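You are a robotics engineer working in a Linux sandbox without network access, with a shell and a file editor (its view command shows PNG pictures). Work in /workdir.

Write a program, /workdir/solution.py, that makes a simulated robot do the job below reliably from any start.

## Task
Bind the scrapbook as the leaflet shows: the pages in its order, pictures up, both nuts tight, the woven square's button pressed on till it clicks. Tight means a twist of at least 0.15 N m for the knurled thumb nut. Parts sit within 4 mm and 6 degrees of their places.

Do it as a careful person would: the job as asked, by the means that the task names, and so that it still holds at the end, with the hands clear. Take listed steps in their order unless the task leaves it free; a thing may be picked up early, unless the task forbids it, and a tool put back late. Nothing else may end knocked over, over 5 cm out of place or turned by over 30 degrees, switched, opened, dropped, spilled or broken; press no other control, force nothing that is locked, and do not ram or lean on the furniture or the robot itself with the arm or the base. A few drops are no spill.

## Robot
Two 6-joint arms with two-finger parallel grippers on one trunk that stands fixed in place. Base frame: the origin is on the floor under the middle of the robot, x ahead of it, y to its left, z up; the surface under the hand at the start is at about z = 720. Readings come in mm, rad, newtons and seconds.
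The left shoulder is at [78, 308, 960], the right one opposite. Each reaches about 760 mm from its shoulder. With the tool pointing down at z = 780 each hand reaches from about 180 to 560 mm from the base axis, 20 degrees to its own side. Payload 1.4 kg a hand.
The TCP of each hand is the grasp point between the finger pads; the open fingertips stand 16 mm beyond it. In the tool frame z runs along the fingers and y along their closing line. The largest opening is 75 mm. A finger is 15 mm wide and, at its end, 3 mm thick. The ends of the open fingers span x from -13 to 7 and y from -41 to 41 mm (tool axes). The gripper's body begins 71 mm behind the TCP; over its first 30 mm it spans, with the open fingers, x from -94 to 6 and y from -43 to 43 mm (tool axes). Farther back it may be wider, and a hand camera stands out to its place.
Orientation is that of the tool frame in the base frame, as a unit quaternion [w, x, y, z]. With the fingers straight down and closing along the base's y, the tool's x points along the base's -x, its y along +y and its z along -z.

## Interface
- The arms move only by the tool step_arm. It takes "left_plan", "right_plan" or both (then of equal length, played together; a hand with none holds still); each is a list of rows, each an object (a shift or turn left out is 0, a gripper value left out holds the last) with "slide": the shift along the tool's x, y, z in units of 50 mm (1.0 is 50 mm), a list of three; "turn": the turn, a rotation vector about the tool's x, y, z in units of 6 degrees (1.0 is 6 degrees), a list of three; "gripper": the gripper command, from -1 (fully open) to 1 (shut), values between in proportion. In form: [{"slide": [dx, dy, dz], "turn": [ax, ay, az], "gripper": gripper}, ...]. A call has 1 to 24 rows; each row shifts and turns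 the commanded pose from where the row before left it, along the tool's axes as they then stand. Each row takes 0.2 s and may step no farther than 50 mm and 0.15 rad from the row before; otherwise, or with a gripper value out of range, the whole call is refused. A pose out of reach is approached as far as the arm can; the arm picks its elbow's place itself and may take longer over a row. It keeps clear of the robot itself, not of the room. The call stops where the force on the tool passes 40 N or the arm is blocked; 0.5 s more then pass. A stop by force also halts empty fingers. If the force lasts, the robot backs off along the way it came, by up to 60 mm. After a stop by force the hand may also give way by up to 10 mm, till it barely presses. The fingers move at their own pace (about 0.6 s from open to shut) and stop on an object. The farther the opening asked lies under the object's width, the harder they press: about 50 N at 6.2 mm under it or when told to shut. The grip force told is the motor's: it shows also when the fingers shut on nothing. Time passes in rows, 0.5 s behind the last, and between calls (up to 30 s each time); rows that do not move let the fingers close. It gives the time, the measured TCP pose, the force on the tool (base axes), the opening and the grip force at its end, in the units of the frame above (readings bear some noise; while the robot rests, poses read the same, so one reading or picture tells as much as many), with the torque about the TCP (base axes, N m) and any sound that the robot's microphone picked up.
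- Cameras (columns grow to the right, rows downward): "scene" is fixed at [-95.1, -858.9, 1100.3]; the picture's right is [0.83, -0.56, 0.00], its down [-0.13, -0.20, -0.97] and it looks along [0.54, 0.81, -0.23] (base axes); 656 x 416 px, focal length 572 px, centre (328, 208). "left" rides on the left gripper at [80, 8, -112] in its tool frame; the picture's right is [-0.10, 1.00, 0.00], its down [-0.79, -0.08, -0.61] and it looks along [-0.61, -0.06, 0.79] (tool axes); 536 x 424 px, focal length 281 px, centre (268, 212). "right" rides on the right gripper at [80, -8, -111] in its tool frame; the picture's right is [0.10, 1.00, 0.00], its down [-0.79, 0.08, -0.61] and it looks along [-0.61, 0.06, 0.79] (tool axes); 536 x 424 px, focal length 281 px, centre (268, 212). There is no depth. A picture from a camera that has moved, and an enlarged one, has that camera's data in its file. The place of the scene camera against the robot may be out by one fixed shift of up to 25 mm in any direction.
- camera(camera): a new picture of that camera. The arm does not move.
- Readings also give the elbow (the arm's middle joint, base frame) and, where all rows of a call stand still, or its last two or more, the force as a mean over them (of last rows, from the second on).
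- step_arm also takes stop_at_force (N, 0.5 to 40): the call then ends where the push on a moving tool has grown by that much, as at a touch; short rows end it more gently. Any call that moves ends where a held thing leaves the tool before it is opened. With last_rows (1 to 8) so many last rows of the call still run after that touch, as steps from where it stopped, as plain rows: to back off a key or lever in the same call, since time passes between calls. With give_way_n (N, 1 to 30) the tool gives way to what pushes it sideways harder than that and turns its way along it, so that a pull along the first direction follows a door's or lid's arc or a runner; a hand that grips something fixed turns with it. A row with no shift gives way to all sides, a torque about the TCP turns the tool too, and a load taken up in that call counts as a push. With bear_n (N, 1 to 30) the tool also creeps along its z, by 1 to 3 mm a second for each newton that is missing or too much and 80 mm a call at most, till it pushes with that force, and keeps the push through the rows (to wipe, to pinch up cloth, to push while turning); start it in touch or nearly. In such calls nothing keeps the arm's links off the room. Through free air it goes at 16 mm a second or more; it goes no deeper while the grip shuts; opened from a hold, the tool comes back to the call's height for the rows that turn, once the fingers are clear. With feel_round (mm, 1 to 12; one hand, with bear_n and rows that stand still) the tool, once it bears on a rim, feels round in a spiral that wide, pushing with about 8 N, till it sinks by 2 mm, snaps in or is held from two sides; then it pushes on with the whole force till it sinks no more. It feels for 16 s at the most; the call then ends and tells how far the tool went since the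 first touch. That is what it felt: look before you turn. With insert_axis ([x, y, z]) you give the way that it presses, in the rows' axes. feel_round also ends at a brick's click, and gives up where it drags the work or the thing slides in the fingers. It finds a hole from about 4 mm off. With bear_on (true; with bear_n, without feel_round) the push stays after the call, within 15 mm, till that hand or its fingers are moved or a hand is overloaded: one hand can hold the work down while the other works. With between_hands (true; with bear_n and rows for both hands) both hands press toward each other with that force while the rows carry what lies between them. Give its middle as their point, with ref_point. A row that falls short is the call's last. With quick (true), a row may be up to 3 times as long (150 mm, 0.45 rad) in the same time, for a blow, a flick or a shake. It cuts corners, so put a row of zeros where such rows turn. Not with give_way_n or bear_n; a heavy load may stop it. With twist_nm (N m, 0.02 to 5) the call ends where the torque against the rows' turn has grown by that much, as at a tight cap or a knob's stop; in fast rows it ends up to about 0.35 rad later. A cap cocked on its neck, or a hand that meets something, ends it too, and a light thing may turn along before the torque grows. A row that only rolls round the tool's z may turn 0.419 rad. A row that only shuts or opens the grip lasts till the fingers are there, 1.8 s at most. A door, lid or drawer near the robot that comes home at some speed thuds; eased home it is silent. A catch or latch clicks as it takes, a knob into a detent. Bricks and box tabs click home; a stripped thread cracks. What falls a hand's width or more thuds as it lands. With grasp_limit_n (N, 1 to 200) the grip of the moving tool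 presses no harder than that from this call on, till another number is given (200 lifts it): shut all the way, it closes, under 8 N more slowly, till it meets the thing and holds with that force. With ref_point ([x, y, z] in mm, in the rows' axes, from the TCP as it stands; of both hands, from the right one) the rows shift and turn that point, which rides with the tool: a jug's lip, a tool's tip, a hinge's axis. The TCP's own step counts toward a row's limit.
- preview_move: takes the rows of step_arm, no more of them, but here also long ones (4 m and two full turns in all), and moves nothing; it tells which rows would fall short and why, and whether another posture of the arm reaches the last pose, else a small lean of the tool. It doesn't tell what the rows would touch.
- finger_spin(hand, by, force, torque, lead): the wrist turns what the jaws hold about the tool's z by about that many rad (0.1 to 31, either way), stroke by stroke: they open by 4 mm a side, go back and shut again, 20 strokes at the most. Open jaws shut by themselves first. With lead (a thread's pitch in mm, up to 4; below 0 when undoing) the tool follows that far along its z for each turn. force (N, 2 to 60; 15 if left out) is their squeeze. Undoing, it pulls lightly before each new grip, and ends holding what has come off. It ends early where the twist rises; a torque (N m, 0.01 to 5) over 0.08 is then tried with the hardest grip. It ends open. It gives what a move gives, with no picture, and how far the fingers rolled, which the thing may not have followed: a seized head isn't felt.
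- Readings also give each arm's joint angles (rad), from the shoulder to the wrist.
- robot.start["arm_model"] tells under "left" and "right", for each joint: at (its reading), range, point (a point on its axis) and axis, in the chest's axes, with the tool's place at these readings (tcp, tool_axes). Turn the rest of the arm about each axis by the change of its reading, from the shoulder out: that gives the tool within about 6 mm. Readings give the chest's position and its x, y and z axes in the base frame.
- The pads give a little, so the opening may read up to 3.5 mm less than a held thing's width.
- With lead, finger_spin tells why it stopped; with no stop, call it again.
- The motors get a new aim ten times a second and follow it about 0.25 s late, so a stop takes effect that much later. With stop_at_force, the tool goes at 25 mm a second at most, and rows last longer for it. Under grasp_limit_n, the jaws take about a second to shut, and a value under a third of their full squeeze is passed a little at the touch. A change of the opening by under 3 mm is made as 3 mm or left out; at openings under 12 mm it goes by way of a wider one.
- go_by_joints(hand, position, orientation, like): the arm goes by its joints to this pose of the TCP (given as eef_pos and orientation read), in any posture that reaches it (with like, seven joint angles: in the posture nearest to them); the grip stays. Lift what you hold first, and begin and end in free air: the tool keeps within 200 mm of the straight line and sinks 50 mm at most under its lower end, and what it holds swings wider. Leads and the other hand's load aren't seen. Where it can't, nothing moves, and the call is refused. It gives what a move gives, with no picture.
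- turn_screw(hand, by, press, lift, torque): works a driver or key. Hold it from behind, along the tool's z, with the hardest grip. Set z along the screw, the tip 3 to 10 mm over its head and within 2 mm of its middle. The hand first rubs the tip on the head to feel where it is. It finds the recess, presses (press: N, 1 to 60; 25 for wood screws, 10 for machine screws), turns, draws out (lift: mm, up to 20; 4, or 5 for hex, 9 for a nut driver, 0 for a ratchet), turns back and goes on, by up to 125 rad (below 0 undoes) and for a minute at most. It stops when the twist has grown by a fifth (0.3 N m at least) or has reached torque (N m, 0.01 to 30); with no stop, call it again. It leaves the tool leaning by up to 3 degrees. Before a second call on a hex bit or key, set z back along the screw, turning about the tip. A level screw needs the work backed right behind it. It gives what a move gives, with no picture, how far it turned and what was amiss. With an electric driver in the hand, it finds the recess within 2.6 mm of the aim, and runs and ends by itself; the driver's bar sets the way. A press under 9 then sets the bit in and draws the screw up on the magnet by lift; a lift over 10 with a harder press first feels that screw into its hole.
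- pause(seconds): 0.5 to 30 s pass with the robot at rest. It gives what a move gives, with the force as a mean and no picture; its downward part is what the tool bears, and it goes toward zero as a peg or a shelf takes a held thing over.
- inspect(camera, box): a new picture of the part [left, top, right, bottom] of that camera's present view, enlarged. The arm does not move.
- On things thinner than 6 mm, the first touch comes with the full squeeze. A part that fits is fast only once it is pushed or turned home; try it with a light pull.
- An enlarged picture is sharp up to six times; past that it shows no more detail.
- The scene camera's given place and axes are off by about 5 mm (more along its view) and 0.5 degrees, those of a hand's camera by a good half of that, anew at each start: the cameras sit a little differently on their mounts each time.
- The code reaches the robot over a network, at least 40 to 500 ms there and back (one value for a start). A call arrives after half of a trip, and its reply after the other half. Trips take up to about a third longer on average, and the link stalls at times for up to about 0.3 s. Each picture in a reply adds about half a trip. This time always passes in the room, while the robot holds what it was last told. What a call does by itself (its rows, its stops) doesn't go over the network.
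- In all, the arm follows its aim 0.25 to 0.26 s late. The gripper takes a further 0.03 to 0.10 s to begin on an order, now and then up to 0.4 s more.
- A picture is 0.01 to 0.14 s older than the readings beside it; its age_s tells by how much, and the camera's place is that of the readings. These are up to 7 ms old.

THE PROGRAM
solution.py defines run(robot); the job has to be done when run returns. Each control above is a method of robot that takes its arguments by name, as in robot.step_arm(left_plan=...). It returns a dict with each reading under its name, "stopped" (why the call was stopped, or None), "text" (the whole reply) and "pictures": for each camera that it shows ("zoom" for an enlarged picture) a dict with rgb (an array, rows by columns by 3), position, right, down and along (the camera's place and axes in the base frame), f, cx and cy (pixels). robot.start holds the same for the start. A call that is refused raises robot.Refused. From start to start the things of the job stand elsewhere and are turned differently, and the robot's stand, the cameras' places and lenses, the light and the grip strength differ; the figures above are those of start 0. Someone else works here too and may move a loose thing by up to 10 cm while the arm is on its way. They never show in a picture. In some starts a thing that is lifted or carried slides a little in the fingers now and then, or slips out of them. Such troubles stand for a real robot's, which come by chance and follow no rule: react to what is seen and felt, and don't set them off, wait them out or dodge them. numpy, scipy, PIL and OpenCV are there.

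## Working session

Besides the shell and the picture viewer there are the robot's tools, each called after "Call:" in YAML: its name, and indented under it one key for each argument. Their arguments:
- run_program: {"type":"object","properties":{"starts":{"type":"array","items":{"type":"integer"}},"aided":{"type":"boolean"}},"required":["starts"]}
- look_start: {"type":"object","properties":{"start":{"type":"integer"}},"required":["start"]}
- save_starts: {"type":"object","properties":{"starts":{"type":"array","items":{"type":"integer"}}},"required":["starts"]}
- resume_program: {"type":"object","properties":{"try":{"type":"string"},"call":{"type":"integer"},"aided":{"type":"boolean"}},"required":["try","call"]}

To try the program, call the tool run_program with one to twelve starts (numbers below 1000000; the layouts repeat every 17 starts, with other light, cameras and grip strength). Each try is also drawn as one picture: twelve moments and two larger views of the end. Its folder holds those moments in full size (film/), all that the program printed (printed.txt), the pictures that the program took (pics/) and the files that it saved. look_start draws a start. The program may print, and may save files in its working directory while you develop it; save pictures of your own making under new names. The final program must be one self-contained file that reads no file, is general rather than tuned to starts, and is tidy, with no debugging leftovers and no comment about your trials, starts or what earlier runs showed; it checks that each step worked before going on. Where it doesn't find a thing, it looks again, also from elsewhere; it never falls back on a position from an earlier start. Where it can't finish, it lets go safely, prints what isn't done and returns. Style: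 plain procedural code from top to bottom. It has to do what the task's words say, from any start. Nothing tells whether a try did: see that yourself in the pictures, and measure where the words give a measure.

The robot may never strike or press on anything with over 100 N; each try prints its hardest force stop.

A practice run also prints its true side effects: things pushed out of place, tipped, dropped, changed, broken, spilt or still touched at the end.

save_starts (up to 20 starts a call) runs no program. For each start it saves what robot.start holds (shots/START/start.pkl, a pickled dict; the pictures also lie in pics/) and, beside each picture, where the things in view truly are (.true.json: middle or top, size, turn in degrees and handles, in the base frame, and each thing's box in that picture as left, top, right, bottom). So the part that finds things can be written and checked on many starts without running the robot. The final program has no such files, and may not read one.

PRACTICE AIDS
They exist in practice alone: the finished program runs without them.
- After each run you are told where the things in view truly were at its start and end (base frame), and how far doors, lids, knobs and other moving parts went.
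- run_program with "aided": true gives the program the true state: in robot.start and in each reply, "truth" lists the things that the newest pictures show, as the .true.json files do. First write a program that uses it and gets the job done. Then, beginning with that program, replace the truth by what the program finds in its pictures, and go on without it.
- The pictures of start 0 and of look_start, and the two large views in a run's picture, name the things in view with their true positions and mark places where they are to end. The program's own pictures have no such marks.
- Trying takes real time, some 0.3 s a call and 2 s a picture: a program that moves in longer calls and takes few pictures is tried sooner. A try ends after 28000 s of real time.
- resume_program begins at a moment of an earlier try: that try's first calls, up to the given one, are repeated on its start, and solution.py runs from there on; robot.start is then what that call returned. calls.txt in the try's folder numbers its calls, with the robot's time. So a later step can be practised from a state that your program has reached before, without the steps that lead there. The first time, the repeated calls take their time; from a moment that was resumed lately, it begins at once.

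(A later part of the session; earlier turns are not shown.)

```bash
cd /workdir && cat src/s2_plan.py src/s3_vision.py
```

```text
# ---------------------------------------------------------------- keeping clear

FINGER = np.array([(x, radius, z, radius) for z, radius, places in (
    (14.3, 1.7, (-1.3, 2, 5.3)), (10, 2.3, (-5, 0, 4.7)), (3, 3, (-11, -4, 4)), (-8, 4.5, (-21, -9, 2)),
    (-24, 7.5, (-35, -17, 0)), (-42, 11, (-51, -27, -4)), (-62, 14, (-68, -46, -26, -6))) for x in places])
PALM = np.array([(x, y, -84, 18) for x in (-84, -58, -32, -6) for y in (-32, 0, 32)]
                + [(-44, 0, z, 33) for z in (-112, -140, -166)] + [(15, 0, -125, 12), (45, 0, -125, 12)])


def hand_spheres(hand, opening):
    """Spheres (x, y, z, radius) that stand for the gripper and its camera, in the tool frame."""
    finger = FINGER + [0, opening / 2, 0, 0]
    camera = [*placed(world.arms[hand].mount, [0, 0, -12]), 22]
    return np.vstack([finger, finger * [1, -1, 1, 1], PALM, camera])


def arm_spheres(hand, angles, opening=None, load=None):
    """Spheres that stand for an arm and for the points `load` that it carries."""
    pose, points, _ = chain(hand, angles)
    spheres = hand_spheres(hand, world.arms[hand].opening if opening is None else opening)
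    if load is not None:
        spheres = np.vstack([spheres, np.c_[load, np.zeros(len(load))]])
    spheres[:, :3] = placed(pose, spheres[:, :3])
    wrist = placed(pose, [-44, 0, -166])
    motor = np.c_[wrist + np.outer([0.6, 1.2], points[4] - wrist), [34, 34]]
    links = np.vstack([np.linspace(points[3], points[2], 7), np.linspace(points[2], points[1], 5)[1:3]])
    return np.vstack([spheres, motor, np.c_[links, np.r_[40, np.full(8, 46)]]])


def put_box(name, pose, low, high):
    """Notes an obstacle that spans low to high in the frame `pose`."""
    low, high = np.array(low, float), np.array(high, float)
    world.boxes[name] = (pose @ shift(*(low + high) / 2), (high - low) / 2)


def box_distances(points, skip=()):
    """How far each point lies from the nearest obstacle."""
    boxes = [box for name, box in world.boxes.items() if name not in skip]
    poses, halves = np.array([box[0] for box in boxes]), np.array([box[1] for box in boxes])
    beyond = np.abs((points[None] - poses[:, None, :3, 3]) @ poses[:, :3, :3]) - halves[:, None]
    return (norm(np.maximum(beyond, 0), axis=2) + np.minimum(beyond.max(2), 0)).min(0)


def room(spheres, skip=()):
    return (box_distances(spheres[:, :3], skip) - spheres[:, 3]).min()


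def apart(spheres, others):
    """How much farther two arms are apart than they need to be."""
    return (norm(spheres[:, None, :3] - others[None, :, :3], axis=2) - spheres[:, 3:] - others[:, 3]).min() - 18


def spheres_now(hand):
    return arm_spheres(hand, joints(hand), load=world.arms[hand].load)


def ease(hand, angles):
    """1 for a posture well inside the joints' limits and the arm's reach, below 0 for one that won't do."""
    limits, read = world.arms[hand].limits, as_read(hand, angles)
    margin = min((read - limits[:, 0]).min(), (limits[:, 1] - read).min())
    return min(1.0, (margin - 0.05) / 0.15, (read[2] - 0.42) / 0.7)


def comfort(hand, pose):
    """The ease of the posture for a pose of the tool."""
    angles = solve(hand, pose)
    return -1 if angles is None else ease(hand, angles)


def within_reach(hand, pose, pivot=(0, 0, 0), least=0.25):
    """A pose of the tool, leaned about one of its points as little as the arm's reach asks for."""
    for lean in np.r_[np.arange(0, 3, 0.25), np.arange(3, 20)]:
        leaned = about(pose, pivot, turn(y=-lean))
        if comfort(hand, leaned) > least:
            return leaned
    return pose


def parked(hand):
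    side = 1 if hand == "left" else -1
    return solve(hand, shift(270, 400 * side, 990) @ turn(z=25 * side) @ turn(y=-10) @ DOWN)


def legs(hand, stops, pace):
    """Rows of joint angles through the stops, about `pace` mm apart."""
    path = []
    for start, end in zip(stops, stops[1:]):
        size = gap(tool_at(hand, start), tool_at(hand, end))
        length = max(norm(size[:3]), 280 * norm(size[3:]), 0.6 * (np.abs(end - start) * LEVER).max())
        path += [start + (end - start) * share for share in eased(int(length / pace) + 1)]
    return path


def route(hand, goal, others):
    """Stops on a clear way to these joint angles, and by how much it lacks room."""
    arm, start = world.arms[hand], joints(hand)

    def clear(angles):
        spheres = arm_spheres(hand, angles, load=arm.load)
        return min(room(spheres), apart(spheres, others) + 15)

    def raised(angles, rise, draw):
        change = np.array([0, -rise - draw, 1.6 * draw, rise - 0.6 * draw, 0, 0])
        return np.clip(angles + change, arm.limits[:, 0] + 0.1, arm.limits[:, 1] - 0.1)

    ends = [(tool_at(hand, angles), clear(angles) - 1) for angles in (start, goal)]
    lifts = [(0.12, 0), (0.25, 0), (0.1, 0.25), (0.4, 0), (0.3, 0.3), (0.2, 0.55)]
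    ways = [[start, goal]]
    for lift in lifts:
        up, down = raised(start, *lift), raised(goal, *lift)
        ways += [[start, up, goal], [start, down, goal], [start, up, down, goal]]
    ways += [[start, raised(start, *lift), parked(hand), raised(goal, *lift), goal] for lift in lifts]
    best = None
    for stops in ways:
        lack = 0
        for angles in legs(hand, stops, 18):
            here = tool_at(hand, angles)
            need = min([world.margin] + [free + 0.2 * norm(gap(end, here)[:3]) for end, free in ends])
            lack = max(lack, need - clear(angles))
            if best and lack > best[1]:
                break
        if not best or lack < best[1]:
            best = stops, lack
        if lack <= 0:
            break
    return best


def travel(hand, goal, opening=None, within=None):
    """Takes an arm to these joint angles on a clear way; the other arm makes room if it has to."""
    arm = world.arms[hand]
    make_room(hand, [goal])
    if within or arm.load is not None:
        aim_here(hand)
    if opening is not None and opening < arm.opening:
        grip(hand, opening)
    stops, lack = route(hand, goal, spheres_now(OTHER[hand]))
    if lack > 3 and route(hand, goal, arm_spheres(OTHER[hand], parked(OTHER[hand])))[1] < lack - 3:
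        park(OTHER[hand])
        stops, lack = route(hand, goal, spheres_now(OTHER[hand]))
    if lack > 0: note("lack", hand, lack)
    if lack > world.margin / 2 or not follow(hand, legs(hand, stops, 36 if arm.load is None else 22)):
        return False
    if opening is not None and opening > arm.opening:
        grip(hand, opening)
    if within:
        settle(hand, goal, within)
    return True


def park(hand):
    stops, _ = route(hand, parked(hand), spheres_now(OTHER[hand]))
    return follow(hand, legs(hand, stops, 36 if world.arms[hand].load is None else 22))


def make_room(hand, postures):
    """Parks the other arm if it stands in the way of any of these postures."""
    others = spheres_now(OTHER[hand])
    if any(apart(arm_spheres(hand, angles, load=world.arms[hand].load), others) < 0 for angles in postures):
        park(OTHER[hand])


def viewpoints(hand, target, distances):
    """Postures from which a hand's camera has the target just above its fingertips, each with the camera's pose."""
    arm = world.arms[hand]
    ray = np.array([0, -0.36, 1])
    toward = target - arm.points[0]
    azimuth = np.degrees(np.arctan2(toward[1], toward[0]))
    for yaw, pitch, lean, distance in product((0, -40, 40, -80, 80), (-12, 8, 28), (0, -22, 22, -42, 42), distances):
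        pose = turn(z=azimuth) @ turn(x=lean) @ turn(y=-pitch) @ turn(z=yaw) @ DOWN
        pose[:3, 3] = target - placed(pose @ arm.mount, distance * ray / norm(ray))
        angles = solve(hand, pose)
        if angles is not None and ease(hand, angles) > 0.3:
            if room(arm_spheres(hand, angles, FULL_OPENING)) > world.margin:
                yield angles, pose @ arm.mount


def in_sight(camera, points, spheres):
    """The share of the points that a camera has in its picture, not hidden by any of the spheres."""
    eye, local = camera[:3, 3], placed(inv(camera), points)
    lengths = norm(points - eye, axis=1)
    along = (spheres[:, :3] - eye) @ ((points - eye) / lengths[:, None]).T
    beside = norm(spheres[:, :3] - eye, axis=1, keepdims=True) ** 2 - along ** 2
    hidden = ((beside < spheres[:, 3:] ** 2) & (along > spheres[:, 3:]) & (along < lengths)).any(0)
    return (~hidden & (np.abs(local[:, :2]) < local[:, 2:] * [0.88, 0.69]).all(1)).mean()


def look(hand, points, offset, worker=np.zeros((0, 4))):
    """Brings a hand's camera as near as it can to `offset` from the points, with these in sight.

    It keeps clear of `worker`, the spheres of the other arm at its work.
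    """
    views, target = [], (points.min(0) + points.max(0)) / 2
    for angles, camera in viewpoints(hand, target, norm(offset) * np.array([1, 1.25])):
        own = arm_spheres(hand, angles, FULL_OPENING)
        free = apart(own, worker) if len(worker) else np.inf
        if free > 20:
            unseen = 1 - in_sight(camera, points, np.vstack([own[:2 * len(FINGER)], worker]))
            cost = norm(camera[:3, 3] - target - offset) + 60 * (1 - ease(hand, angles)) + 600 * unseen
            views.append((cost + 3 * max(0, 55 - free), angles))
    return any(travel(hand, angles, FULL_OPENING) for _, angles in sorted(views, key=lambda view: view[0])[:4])


# ---------------------------------------------------------------- pictures

# hue and its tolerance in degrees, and the least saturation
COLOURS = {"teal": (180, 24, 0.3), "wood": (36, 13, 0.2), "brass": (42, 13, 0.45), "thread": (40, 16, 0.3),
           "pink": (322, 35, 0.13), "red": (359, 13, 0.45), "orange": (26, 12, 0.42), "yellow": (49, 13, 0.35),
           "green": (118, 35, 0.25), "purple": (267, 25, 0.25)}


def likeness(rgb, colour):
    """From 0 to 1: how well white-balanced pixels fit a colour of the kit."""
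    hue, saturation, value = np.moveaxis(cv2.cvtColor(np.float32(rgb), cv2.COLOR_RGB2HSV), -1, 0)
    lit = np.clip((value - 12) / 15, 0, 1)
    if colour == "grey":
        return lit * np.clip((0.24 - saturation) / 0.1, 0, 1)
    middle, tolerance, least = COLOURS[colour]
    off = np.abs((hue - middle + 180) % 360 - 180)
    return lit * np.clip(3 - 2.5 * off / tolerance, 0, 1) * np.clip(0.5 + (saturation - least) / 0.12, 0, 1)


def white_balance(rgb):
    """Gains that make the room's greys grey."""
    pixels, gains = rgb[::4, ::4].reshape(-1, 3).astype(float), np.ones(3)
    pixels = pixels[(pixels.min(1) > 40) & (pixels.max(1) < 235)]
    for spread in (0.35, 0.2, 0.12):
        even = pixels * gains
        greys = pixels[np.ptp(even, axis=1) < spread * even.max(1)]
        if len(greys) > 100:
            gains = 1 / np.median(greys / greys.mean(1, keepdims=True), axis=0)
    return gains


def true_camera(hand, read):
    """The true pose of a hand's camera at these joint readings."""
    arm = world.arms[hand]
    return tool_at(hand, read + joint_errors(hand, read)) @ arm.mount @ arm.lens


def take(hand, around=None):
    """A picture of a hand's camera: all that it sees, or enlarged to the points `around`."""
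    arm, angles = world.arms[hand], motor_angles(hand)
    if around is None:
        shot = world.robot.camera(camera=hand)["pictures"][hand]
        arm.balance = white_balance(shot["rgb"])
    else:
        whole = world.robot.start["pictures"][hand]
        size = np.array(whole["rgb"].shape[1::-1])
        lens = SimpleNamespace(pose=true_camera(hand, angles), f=whole["f"], centre=[whole["cx"], whole["cy"]])
        pixels = project(lens, around)
        span = size * np.clip((np.ptp(pixels, axis=0) / size).max(), 1 / 5, 1)
        corner = np.clip((pixels.min(0) + pixels.max(0) - span) / 2, 0, size - span)
        box = [int(edge) for edge in (*corner, *(corner + span))]
        shot = world.robot.inspect(camera=hand, box=box)["pictures"]["zoom"]
    read = solve(hand, arm.base @ read_camera(shot) @ inv(arm.mount), angles, True)
    picture = SimpleNamespace(hand=hand, read=read, pose=true_camera(hand, read), f=shot["f"],
                              centre=[shot["cx"], shot["cy"]], rgb=np.float32(shot["rgb"] * arm.balance))
    picture.open = unhidden(picture)
    return picture


def project(picture, points):
    local = (points - picture.pose[:3, 3]) @ picture.pose[:3, :3]
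    return picture.f * local[..., :2] / np.maximum(local[..., 2:], 1) + picture.centre


def on_plane(picture, pixels, height):
    """The points at this height that pixels show."""
    rays = np.c_[(pixels - np.array(picture.centre)) / picture.f, np.ones(len(pixels))] @ picture.pose[:3, :3].T
    return picture.pose[:3, 3] + rays * (height - picture.pose[2, 3]) / np.minimum(rays[:, 2:], -0.05)


def pixels_at(image, places):
    """An image's values at a table of places; nought outside it."""
    places = np.float32(np.clip(places - 0.5, -9, 9999))
    return cv2.remap(image, places[..., 0], places[..., 1], cv2.INTER_LINEAR)


def unhidden(picture):
    """1 where the robot doesn't hide the view."""
    mask = np.ones(picture.rgb.shape[:2], np.float32)
    for hand in HANDS:
        spheres = arm_spheres(hand, joints(hand), width(hand))
        fingers = spheres[:2 * len(FINGER)].reshape(2, -1, 4)
        for group in [*fingers, *spheres[2 * len(FINGER):, None]]:
            depth = (group[:, :3] - picture.pose[:3, 3]) @ picture.pose[:3, 2]
            if (depth > group[:, 3] + 15).all():
                ring = circle(1, 10) @ picture.pose[:3, :2].T
                rim = project(picture, group[:, None, :3] + group[:, None, 3:] * ring).reshape(-1, 2)
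                cv2.fillConvexPoly(mask, cv2.convexHull(np.int32(np.clip(rim, -3e4, 3e4))), 0)
    return mask


# ---------------------------------------------------------------- shapes and their fit to pictures

def circle(radius, count):
    angles = (np.arange(count) + 0.5) * 2 * np.pi / count
    return radius * np.c_[np.cos(angles), np.sin(angles)]


def edge(colour, points, normals, top, bottom):
    """Points along the rim of a flat part between two heights, with the directions that lead out of the part."""
    count = len(points)
    return SimpleNamespace(colour=colour, points=np.c_[points, np.full(count, top)],
                           normals=np.c_[normals, np.zeros(count)], depth=top - bottom, radii=None)


def rod(colour, diameter, top, bottom, middle):
    """The two flanks of an upright rod."""
    heights = np.repeat(np.arange(bottom, top, 0.75), 2)
    return SimpleNamespace(colour=colour, points=np.c_[np.tile(middle, (len(heights), 1)), heights],
                           radii=np.resize([diameter / 2, -diameter / 2], len(heights)))


def portion(part, keep):
    """Those points of a rim for which keep(x, y) holds."""
    chosen = keep(*part.points[:, :2].T)
    return SimpleNamespace(**{**vars(part), "points": part.points[chosen], "normals": part.normals[chosen]})


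def oblong(colour, size, top, bottom, middle=(0, 0), corner=2.0, spacing=3.0):
    points, normals = [], []
    for axis, side in product((0, 1), (-1, 1)):
        reach = size[1 - axis] / 2 - corner
        for along in np.linspace(-reach, reach, int(2 * reach / spacing) + 2):
            points.append(np.roll([side * size[axis] / 2, along], axis) + middle)
            normals.append(np.roll([side, 0], axis))
    return edge(colour, points, normals, top, bottom)


def disc(colour, diameter, top, bottom, middle=(0, 0), count=48):
    """The rim of a disc or, with a diameter below nought, of a hole."""
    return edge(colour, circle(diameter / 2, count) + middle, circle(1, count), top, bottom)


def outline(part, pose, eye):
    """The points of a part that bound it as seen from `eye`, and the ways across that outline."""
    points, up = placed(pose, part.points), pose[:3, 2]
    if part.radii is not None:
        across = np.cross(points - eye, up) * part.radii[:, None]
        across /= norm(across, axis=1, keepdims=True)
        return points + across * np.abs(part.radii)[:, None], across
    normals = part.normals @ pose[:3, :3].T
    across = np.cross(points - eye, np.cross(up, normals))
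    across *= np.sign((across * normals).sum(1, keepdims=True) + 1e-9) / norm(across, axis=1, keepdims=True)
    return points - np.outer(across @ up < 0, up) * part.depth, across


def profiles(part, pose, picture, reach):
    """How clearly a picture shows a part's outline, up to `reach` mm beside each point of it that may be seen.

    Gives the points, the ways across the outline, the offsets along these ways and a table of clearness.
    """
    points, across = outline(part, pose, picture.pose[:3, 3])
    rays = points - picture.pose[:3, 3]
    pixel = np.median(rays @ picture.pose[:3, 2]) / picture.f
    half = int(reach / pixel) + 6
    spots = points[:, None] + across[:, None] * (np.arange(-half, half + 1) * pixel)[:, None]
    along = pixel * np.cross(across, rays / norm(rays, axis=1, keepdims=True))[:, None]
    profile = np.mean([pixels_at(picture.rgb, project(picture, spots + side * along)) for side in (-1.3, 0, 1.3)], axis=0)
    profile = cv2.blur(profile, (2, 1), anchor=(0, 0))[:, :-1]
    seen = pixels_at(picture.open, project(picture, spots))[:, :-1] > 0.9
    slope = norm(np.diff(profile, axis=1), axis=2) / (profile[:, 1:].max(2) + profile[:, :-1].max(2) + 40)
    clear = slope[:, 3:-3] * seen[:, 1:-6] * seen[:, 6:-1]
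    if part.colour in COLOURS:
        like = cv2.blur(likeness(profile, part.colour), (3, 1))
        clear *= like[:, 1:-6] * (1 - 0.85 * like[:, 6:-1])
    keep = seen[:, half - 3] & seen[:, half + 2]
    return points[keep], across[keep], np.arange(4 - half, half - 3) * pixel, clear[keep], slope[keep]


def trace(part, pose, picture, reach):
    """For each point of a part's outline: the point, the way across, where along it the outline shows, how clearly."""
    points, across, offsets, clear, slope = profiles(part, pose, picture, reach)
    pixel = offsets[1] - offsets[0]
    best = (clear * np.exp(-0.5 * (offsets / (reach + 2 * pixel)) ** 2)).argmax(1)
    rows = np.arange(len(best))
    near = slope[rows[:, None], best[:, None] + 3 + np.arange(-2, 3)] ** 2 + 1e-12
    found = offsets[best] + pixel * (near @ np.arange(-2, 3)) / near.sum(1)
    return points, across, found, np.clip(clear[rows, best] / 0.03, 0, 1)


def line_up(shape, pose, picture, reach):
    """The pose shifted across the view, by up to `reach` mm, to where the whole outline shows best."""
    ray = placed(pose, shape[0].points.mean(0)) - picture.pose[:3, 3]
    steps = np.array(list(product(np.linspace(-reach, reach, 61), repeat=2)))
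    shifts = steps[norm(steps, axis=1) <= reach] @ np.linalg.svd(ray[None])[2][1:]
    scores = np.zeros(len(shifts))
    for part in shape:
        _, across, offsets, clear, _ = profiles(part, pose, picture, reach + 1)
        if len(clear):
            pixel = offsets[1] - offsets[0]
            clear = cv2.GaussianBlur(np.float32(clear / (clear + 0.03)), (0, 1), max(0.3, reach / 20) / pixel)
            columns = np.clip(np.rint((across @ shifts.T - offsets[0]) / pixel).astype(int), 0, len(offsets) - 1)
            scores += np.take_along_axis(clear, columns, 1).sum(0)
    return shift(*shifts[scores.argmax()]) @ pose


def fit(shape, pose, pictures, spread, reach):
    """Fits a shape's pose to its outline in the pictures.

    `spread` tells how far the pose may be off in each of its own six directions (mm, degrees). Gives the pose and
    the share of the outline that bears it out.
    """
    weights = 1 / np.r_[spread[:3], np.radians(spread[3:])] ** 2
    guess = pose
    for reach in np.geomspace(reach, 0.8, 5):
        traces = [trace(part, pose, picture, reach) for part in shape for picture in pictures]
        points, across, found, clear = (np.concatenate(column) for column in zip(*traces))
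        slopes = np.c_[across @ pose[:3, :3], np.cross(points - pose[:3, 3], across) @ pose[:3, :3]]
        away, change = gap(np.eye(4), inv(guess) @ pose), np.zeros(6)
        for scale in np.geomspace(reach, reach / 4, 5):
            trust = 4 * clear / (1 + ((found - slopes @ change) / scale) ** 2) ** 2
            change = np.linalg.solve(slopes.T * trust @ slopes + np.diag(weights),
                                     slopes.T * trust @ found - weights * away)
        pose = pose @ step(change)
    return pose, ((clear > 0.3) & (np.abs(found - slopes @ change) < 0.6)).sum() / (len(found) + 15)


def grid(origin, xs, ys, yaws=(0,), pose=np.eye(4)):
    """Poses of a part that stands like `pose`, shifted and turned in the frame `origin`."""
    turned = np.array([turn(z=yaw) @ pose for yaw in yaws])
    poses = np.tile(turned, (len(xs) * len(ys), 1, 1))
    poses[:, :2, 3] += np.repeat(list(product(xs, ys)), len(yaws), axis=0)
    return origin @ poses


def scan(shape, poses, picture, inset=1.5):
    """From 0 to 1 for each pose: how well the picture shows the shape there."""
    rgb, shape = cv2.blur(picture.rgb, (2, 2)), [part for part in shape if part.colour]
    colours = {part.colour for part in shape}
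    layers = {colour: np.dstack([rgb, likeness(rgb, colour)]) for colour in colours}
    scores = np.zeros(len(poses))
    middles = project(picture, placed(np.eye(4), poses[:, :3, :3] @ shape[0].points.mean(0) + poses[:, :3, 3]))
    in_view = np.flatnonzero((np.abs(middles - np.array(rgb.shape[1::-1]) / 2) < np.array(rgb.shape[1::-1]) / 2 + 30).all(1))
    for chosen in np.array_split(in_view, len(in_view) // 20000 + 1) if len(in_view) else []:
        total, seen, count = 0, 0, 0
        for part in shape:
            every = slice(None, None, max(1, len(part.points) // 20))
            points, normals = part.points[every], inset * part.normals[every]
            places = [project(picture, spots @ poses[chosen, :3, :3].swapaxes(1, 2) + poses[chosen, None, :3, 3])
                      for spots in (points - normals, points + normals, points + normals - [0, 0, part.depth])]
            inner, *outers = (pixels_at(layers[part.colour], spots) for spots in places)
            contrast = np.max([np.clip(12 * norm(inner[..., :3] - outer[..., :3], axis=2)
                                       / (inner[..., :3].max(2) + outer[..., :3].max(2) + 40), 0, 1)
                               * (1 - 0.7 * outer[..., 3] * (part.colour != "grey")) for outer in outers], axis=0)
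            visible = pixels_at(picture.open, places[0]) * pixels_at(picture.open, places[1])
            total, seen, count = total + (inner[..., 3] * contrast * visible).sum(1), seen + visible.sum(1), count + len(points)
        scores[chosen] = total / np.maximum(seen, 0.75 * count)
    return scores


def peaks(poses, scores, least, spacing=12):
    """The best poses that lie apart from each other, with their scores."""
    found = []
    for index in np.argsort(-scores)[:np.count_nonzero(scores > least)]:
        if all(norm(poses[index, :3, 3] - pose[:3, 3]) > spacing for pose, _ in found):
            found.append((poses[index], scores[index]))
    return found
```

```bash
cd /workdir && cat src/s4_calib.py src/s5_parts.py src/s6_hold.py
```

```text
# ---------------------------------------------------------------- the book and the arms' errors

TABLE = 720.0
BOOK_HEIGHT = 18.0
HOLES = [(-28, 0), (28, 0)]
SPINE = shift(y=52.2)  # midway between the posts, in the book's frame
TIP = 37.8
RACK_TOP = 7.0
BACK_COVER = oblong("teal", (96, 133), 0, -2.8, corner=16)
BOOK = [BACK_COVER, oblong("wood", (110.2, 147.2), -4.7, -17.3, corner=23),
        portion(oblong("wood", (110.2, 147.2), 0.85, -17.3, spacing=2), lambda x, y: (abs(x) > 39) & (abs(y) > 57.5)),
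        *(rod("thread", 5, 36.5, 28.5, np.add(hole, SPINE[:2, 3])) for hole in HOLES)]


def sight_book(picture):
    """Where a picture shows the bare back cover, or None."""
    mask = np.uint8(likeness(cv2.blur(picture.rgb, (3, 3)), "teal") > 0.5)
    best = None
    for contour in cv2.findContours(mask, cv2.RETR_EXTERNAL, cv2.CHAIN_APPROX_NONE)[0]:
        if cv2.contourArea(contour) < 1200:
            continue
        points = np.float32(on_plane(picture, contour[:, 0] + 0.5, TABLE + BOOK_HEIGHT)[:, :2])
        middle, size, yaw = cv2.minAreaRect(points)
        if size[0] > size[1]:
            size, yaw = size[::-1], yaw + 90
        inside = cv2.drawContours(np.zeros_like(mask), [contour], 0, 1, -1) > 0
        if np.abs(np.log(np.divide(size, (96, 133)))).max() > 0.3 or mask[inside].mean() < 0.93:
            continue
        pose = shift(*middle, TABLE + BOOK_HEIGHT) @ turn(z=(yaw + 90) % 180 - 90)
        pose, _ = fit([BACK_COVER], pose, [picture], (30, 30, 30, 6, 6, 6), 14)
        pose, share = fit([BACK_COVER], pose, [picture], (30, 30, 30, 6, 6, 6), 3)
        rim = project(picture, placed(pose, BACK_COVER.points + 2.5 * BACK_COVER.normals - [0, 0, 3]))[None]
        if share > 0.6 and likeness(pixels_at(picture.rgb, rim), "wood").mean() > 0.4 and (not best or share > best[1]):
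            best = pose, share
    return best and best[0]


def note_furniture():
    """Notes what stands round the jig."""
    foot = world.book @ shift(z=-BOOK_HEIGHT)
    put_box("jig", foot, (-56, -75, 0), (56, 75, 19))
    put_box("posts", world.book, (-31, 49, 0), (31, 55, 40))
    put_box("rack", foot, (-120, -283, 0), (128, -167, 25))
    put_box("pages", foot, (-105, -275, 0), (115, -175, 150))
    put_box("spacer stand", foot, (2, 109, 0), (78, 321, 14))
    put_box("square stand", foot, (-111, 244, 0), (-39, 316, 20))
    put_box("leaflet", foot @ shift(151, -5) @ turn(y=26), (-3, -215, 0), (60, 215, 300))
    put_box("other kit", foot, (-200, -700, 0), (400, -345, 140))


def calibrate(sightings):
    """Finds the arms' errors and the book's pose that agree with all sightings of the book."""
    usual = np.repeat([0.04, 0.04, 0.003, 2.5, 0.006, 4, 0.01], 3)

    def misses(values):
        world.book = shift(*values[42:44], TABLE + BOOK_HEIGHT) @ turn(z=values[44])
        for hand, errors in zip(HANDS, values[:42].reshape(2, -1) * usual):
            arm = world.arms[hand]
            arm.offsets, arm.give, arm.lens = errors[:6], errors[6:9] + [0, 0, 0.004], step(errors[9:15])
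            arm.base = shift(*arm.points[0]) @ step(errors[15:]) @ shift(*-arm.points[0])
        gaps = [gap(world.book, true_camera(hand, read) @ seen) for hand, read, seen in sightings]
        return np.r_[(gaps / np.array([0.7, 0.7, 0.7, 0.004, 0.004, 0.003])).ravel(), values[:42]]

    first = np.r_[world.errors, world.book[:2, 3], heading(world.book)]
    values = least_squares(misses, first, loss="soft_l1", f_scale=2, xtol=1e-4, ftol=1e-4).x
    world.errors, world.misses = values[:42], misses(values)[:-42].reshape(-1, 6)
    note_furniture()


def find_book():
    """Looks over the table from high up till a hand's camera shows the back cover."""
    for x, y in ((400, 60), (400, -120), (500, 60), (500, -120), (330, 250), (330, -300)):
        hand = "left" if y > 0 else "right"
        base = world.arms[hand].points[0]
        azimuth = np.degrees(np.arctan2(y - base[1], x - base[0]))
        pose = shift(x, y, TABLE) @ turn(z=azimuth) @ shift(-130, 0, 270) @ turn(y=-12) @ DOWN
        angles = solve(hand, pose)
        if angles is not None and ease(hand, angles) > 0 and travel(hand, angles, FULL_OPENING):
            book = sight_book(take(hand))
            if book is not None:
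                world.book = shift(*book[:2, 3], TABLE + BOOK_HEIGHT) @ turn(z=heading(book))
                note_furniture()
                return True
    return False


def learn_arms():
    """Looks at the back cover in many postures of each arm, to learn how far the arms' readings are off."""
    sightings = []
    for hand in HANDS:
        park(OTHER[hand])
        tried, count = [], 0
        for margin, distances, wanted in ((55, (300,), 2), (25, (220, 290, 380), 9)):
            world.margin = margin
            views = [angles for angles, camera in viewpoints(hand, world.book[:3, 3], distances)
                     if camera[2, 3] - world.book[2, 3] > 0.68 * norm(gap(camera, world.book)[:3])]
            while views and count < wanted:
                views.sort(key=lambda angles: min([norm((angles - other) * np.sqrt(LEVER)) for other in tried] or [-norm(angles[4:] - [1.57, 0])]))
                tried.append(views.pop())
                if not travel(hand, tried[-1], FULL_OPENING):
                    continue
                book = sight_book(take(hand))
                if book is None or norm(gap(book, world.book)[:3]) > 90:
                    continue
                close = take(hand, placed(book, 1.25 * BACK_COVER.points))
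                book, share = fit(BOOK, book, [close], (15, 15, 15, 4, 4, 4), 2.5)
                if share > 0.6:
                    sightings.append((hand, close.read, inv(close.pose) @ book))
                    count += 1
                    calibrate(sightings)
        if count < 5:
            return False
    world.margin = 14
    return True


def begin(robot):
    world.robot, world.reading, world.boxes, world.margin = robot, robot.start, {}, 30
    world.errors, world.cover = np.zeros(42), None
    world.arms = {hand: make_arm(hand) for hand in HANDS}
    for hand in HANDS:
        aim_here(hand)
    put_box("table", np.eye(4), (150, -900, 600), (1000, 900, TABLE))
    put_box("loose things", np.eye(4), (150, -900, 600), (1000, 900, TABLE + 20))
    put_box("platform", np.eye(4), (-60, -400, 780), (182, 400, 862))
    put_box("pages", np.eye(4), (200, -700, TABLE), (800, 100, 870))


# ---------------------------------------------------------------- the parts and where to look for them

# A part's frame lies on its underside, midway between its holes or in its middle, with the book's axes once bound.
PAGES = ("red", "orange", "yellow", "green", "purple")
FORE_EDGE = -114.4
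UPRIGHT = turn(z=90) @ turn(x=-90)  # how pages stand in the rack: holes down, picture toward the robot


def holes(colour, top):
    return [disc(colour, -6.6, top, 0, hole, 24) for hole in HOLES]


def page_shape(colour):
    tab = 36 - 18 * PAGES.index(colour)
    block = oblong(colour, (66.2, 79.7), 2, 5, (0, -64))
    block.normals *= -1
    return [portion(oblong(colour, (90, 125.1), 2, 0, (0, FORE_EDGE + 62.55)),
                    lambda x, y: (y > FORE_EDGE + 1) | (abs(x - tab) > 10)),
            portion(oblong(colour, (16, 18), 2, 0, (tab, FORE_EDGE - 9), 3, 2), lambda x, y: y < FORE_EDGE - 1),
            block, *holes(colour, 2)]


SHAPES = {
    **{colour: page_shape(colour) for colour in PAGES},
    "cover": [oblong("teal", (96, 133), 3, 0, (0, -SPINE[1, 3])), *holes("teal", 3)],
    "spacer": [oblong("grey", (90, 16), 3, 0, spacing=2), oblong(None, (90, 16), 3, 3, spacing=2),
               *(disc("grey", -6.6, 3, 3, hole, 32) for hole in HOLES)],
    "nut": [disc("brass", 25, 12, 3, count=20), disc("brass", -5.4, 12, 12, count=12),
            disc(None, 25, 12, 3), disc(None, 25, 12, 12), disc(None, -5.4, 12, 12, count=40)],
    "square": [oblong("pink", (10.4, 10.4), 3, 3, (10.4 * i, 10.4 * j), 1.5, 4)
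               for i, j in product(range(-2, 3), repeat=2) if (i + j) % 2 == 0 and (i or j)],
    "button": [disc("wood", 24, 11, 0)]}


def points_of(shape):
    return np.vstack([part.points for part in shape])


def around(shape, pose, border=8.0):
    """The corners of a box round a shape."""
    points = points_of(shape)
    return placed(pose, list(product(*zip(points.min(0) - border, points.max(0) + border))))


def find_in_rack(kind):
    """The pose of a page or of the front cover in the rack, or None."""
    shape = [portion(part, lambda x, y: y < -90) for part in SHAPES[kind][:2]] if kind in PAGES else SHAPES[kind][:1]
    poses = grid(world.book @ shift(z=-1), np.arange(-140, 150, 1.5), np.arange(-245, -204, 2), pose=UPRIGHT)
    views = [(-10, (-150, 0, 230)), (60, (-150, 0, 230)), (-80, (-150, 0, 230)), (0, (-110, -90, 230))]
    for x, offset in views if kind in PAGES else [(110, (-220, 0, 150)), *views]:
        if not look("right", placed(world.book, [[x, -270, 110], [x, -180, 110]]), np.array(offset)):
            continue
        for pose, score in peaks(poses, scan(shape, poses, take("right")), 0.4)[:2]:
            close = take("right", around(shape, pose))
            pose, share = fit(shape, pose, [close], (5, 1.5, 5, 2, 2, 1), 4)
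            note(kind, "score %.2f share %.2f" % (score, share), (inv(world.book) @ pose)[:3, 3])
            if share > 0.45:
                return pose
    return None


def find_lying(kind, poses, places, least):
    """The pose of a part that lies in one of the poses, looked for over these places of the table; or None."""
    shape = SHAPES[kind]
    for x, y in places:
        ring = placed(world.book @ shift(x, y), np.c_[circle(50, 8), np.zeros(8)])
        hands = sorted(HANDS, key=lambda hand: norm(world.arms[hand].points[1] - ring.mean(0)))
        hand = next((hand for hand in hands if look(hand, ring, np.array([-40, 0, 260]))), None)
        if hand is None:
            continue
        for pose, score in peaks(poses, scan(shape, poses, take(hand)), 0.5)[:4]:
            close = take(hand, around(shape, pose, 15))
            pose, share = fit(shape, line_up(shape, pose, close, 5), [close], (5, 5, 1.5, 0.5, 0.5, 5), 2)
            note(kind, "score %.2f share %.2f" % (score, share), gap(world.book, pose) * [1, 1, 1, 57, 57, 57])
            if share > least:
                return pose
    return None

# ---------------------------------------------------------------- holding a part under the other hand's eye

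TILTS = (10, 15, 20, 25, 30, 35, 40, 45)
YAWS = np.arange(-130, 131, 10)


def note_held(hand, kind, pose):
    """Notes where in the hand a part is."""
    arm = world.arms[hand]
    arm.held = inv(tool(hand)) @ pose
    arm.load = placed(arm.held, points_of(SHAPES[kind])[::4])


def holding(hand, pose):
    """The tool's pose at which the held part has this pose."""
    return pose @ inv(world.arms[hand].held)


def watch(hand, worker, points):
    """Sets a camera up to watch the points over the book, and finds how far its pose is off."""
    points = np.vstack([points, placed(world.book, points_of(BOOK)[::6])])
    offset = (-30, 150, 200) if hand == "left" else (20, -150, 190)
    if not look(hand, points, np.array(offset), np.vstack([worker, spheres_now(OTHER[hand])])):
        return False
    take(hand)
    picture = take(hand, around(BOOK, world.book, 3))
    seen, share = fit(BOOK, world.book, [picture], (3, 3, 3, 0.6, 0.6, 0.6), 4)
    world.correction = world.book @ inv(seen)
    note("watch", hand, "eye", (inv(world.book) @ picture.pose)[:3, 3].round(), "share %.2f" % share, gap(world.book, seen) * [1, 1, 1, 57, 57, 57])
    return share > 0.2


def sight_cover(hand):
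    """Finds, by the front cover on the book, how far the pose of a hand's camera is off."""
    shape = SHAPES["cover"][:1]
    picture = take(hand, around(shape, world.cover, 3))
    seen, share = fit(shape, line_up(shape, world.cover, picture, 7), [picture], (3, 3, 3, 0.6, 0.6, 0.6), 2)
    world.correction = world.cover @ inv(seen)
    note("  cover %.2f" % share, gap(world.cover, seen) * [1, 1, 1, 57, 57, 57])
    return share > 0.35


def observe(hand, shape, pose, spread, reach):
    """A part's pose near `pose` as the watching camera shows it, and the share of its outline that is seen."""
    picture = take(hand, around(shape, inv(world.correction) @ pose, 4 + reach))
    picture.pose = world.correction @ picture.pose
    return fit(shape, line_up(shape, pose, picture, reach), [picture], spread, max(1.2, reach / 4))


def measure(hand, kind, reach):
    """The pose of the held part, or None: as the other hand's camera shows it or, over the front cover, its own.

    The part may have slid and turned between the pads, but it keeps flat to them.
    """
    held, eye = world.arms[hand].held, OTHER[hand] if world.cover is None else hand
    if eye == hand and not sight_cover(hand):
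        return None
    spread = np.r_[2, 2, 2, 0.7 + 3 * np.abs(held[1, :3])]
    pose, share = observe(eye, SHAPES[kind], tool(hand) @ held, spread, reach)
    note("  seen %.2f" % share, gap(np.eye(4), inv(world.book @ SPINE) @ pose) * [1, 1, 1, 57.3, 57.3, 57.3], "moved", gap(tool(hand) @ world.arms[hand].held, pose)[:3])
    if share < 0.6:
        return None
    note_held(hand, kind, pose)
    return pose


def dip(hand, pose, sink):
    """Lifts the tool and lowers it through a pose to `sink` mm below, every joint coming from the same side each time."""
    now = joints(hand)
    high, near, low = (solve(hand, shift(z=z) @ pose, now, True) for z in (11, 3.5, -sink))
    if np.abs(high - now).max() > 0.25 or apart(arm_spheres(hand, low), spheres_now(OTHER[hand])) < 0:
        return False
    back = near - np.where(low >= near, 1, -1) * np.maximum(np.abs(near - high), 3 / LEVER)
    stops, rows = [now, high, back, back, near, near, low], [3, 1, 1, 4, 1, 7]
    return follow(hand, np.vstack([np.linspace(a, b, n + 1)[1:] for a, b, n in zip(stops, stops[1:], rows)]))


def thread_on(hand, kind, seat, sink):
    """Lowers the held part from the pose `seat`, where it meets the tips, by `sink` mm onto them.

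    Where it lands beside them, the next dip makes up for the miss.
    """
    arm = world.arms[hand]
    search = np.vstack([[0, 0], [0, 0], [0, 0], circle(0.6, 5), circle(1.2, 7)[::-1]])
    for _ in range(3):
        glide(hand, holding(hand, shift(z=14) @ seat), 6)
        if measure(hand, kind, 9) is None or measure(hand, kind, 3) is None:
            return False
        held, lead = arm.held, np.zeros(6)
        for count, aside in enumerate(search):
            aim = shift(*aside) @ seat
            if not dip(hand, moved(aim, lead) @ inv(held), sink):
                return False
            pose = measure(hand, kind, 5)
            if pose is not None and 1.6 < seat[2, 3] - pose[2, 3] < 0.6 * sink:
                glide(hand, holding(hand, shift(z=-sink) @ seat), 1.5, force=(0, 0, -1.5))
                pose = measure(hand, kind, 5)
            if pose is None:
                return False
            note("  dip", count, aside, lead[[0, 1, 5]] * [1, 1, 57], np.array(world.reading[hand + "_contact_force"]))
            if seat[2, 3] - pose[2, 3] > 3:
                return True
            if norm(gap(held, arm.held) * [1, 1, 1, 40, 40, 40]) > 5:
                break
            lead += gap(pose, aim) * [1, 1, 0, 0, 0, 1] * (0.8 if count == 0 else 0.5)
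    return False


def level(pose):
    return shift(*pose[:3, 3]) @ turn(z=heading(pose))


def pinch(tilt, below):
    """The tool's pose on a part: closing along the part's y, leaning toward its x, the tips `below` its underside."""
    return shift(z=-below) @ turn(y=-tilt) @ DOWN @ shift(-7 if tilt > 8 else -2, 0, -16)


def suits(hand, pose, opening):
    """Above nought where the open hand can stand at a pose and somewhat over it; 1 at the best."""
    postures = [solve(hand, shift(z=z) @ pose) for z in (0, 40)]
    if any(angles is None for angles in postures):
        return -1
    fingers, body = np.split(arm_spheres(hand, postures[0], opening), [2 * len(FINGER)])
    under = [name for name in world.boxes if box_distances(placed(pose, [[2, 0, 16]]) - [0, 0, 8], set(world.boxes) - {name}) < 0]
    return min(*(ease(hand, angles) for angles in postures), room(fingers, under) / 10, (room(body, ["loose things"]) - 5) / 30)


def best_yaw(hand, poses, hold, opening, yaws=YAWS):
    """How well a part can be gripped in all its poses at best, and the yaw by which they are turned for that."""
    return max((min(suits(hand, pose @ turn(z=yaw) @ hold, opening) for pose in poses) - abs(yaw) / 1e4, yaw) for yaw in yaws)


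def pick_up(hand, kind, pose, hold, size, force):
    """Takes a lying part, `size` mm across, with the tool at the pose `hold` on it."""
    shape, over = SHAPES[kind], solve(hand, shift(z=40) @ level(pose) @ hold)
    if over is None or not travel(hand, over, size + 14, within=1.5):
        return False
    take(hand)
    close = take(hand, around(shape, pose, 12))
    seen, share = fit(shape, line_up(shape, level(pose), close, 8), [close], (4, 4, 2, 0.5, 0.5, 2), 1.5)
    note("  near %.2f" % share, gap(pose, seen) * [1, 1, 1, 57, 57, 57])
    if share < 0.6:
        return False
    grasp = level(seen) @ hold
    glide(hand, shift(z=14) @ grasp, 7, within=2)
    glide(hand, grasp, 3, within=1.5)
    grip(hand, 0, force)
    note("  grip", width(hand), world.reading[hand + "_gripper_force"], gap(grasp, tool(hand))[:3])
    note_held(hand, kind, level(seen))
    glide(hand, shift(z=50) @ grasp, 7)
    return abs(width(hand) - size) < 4
```

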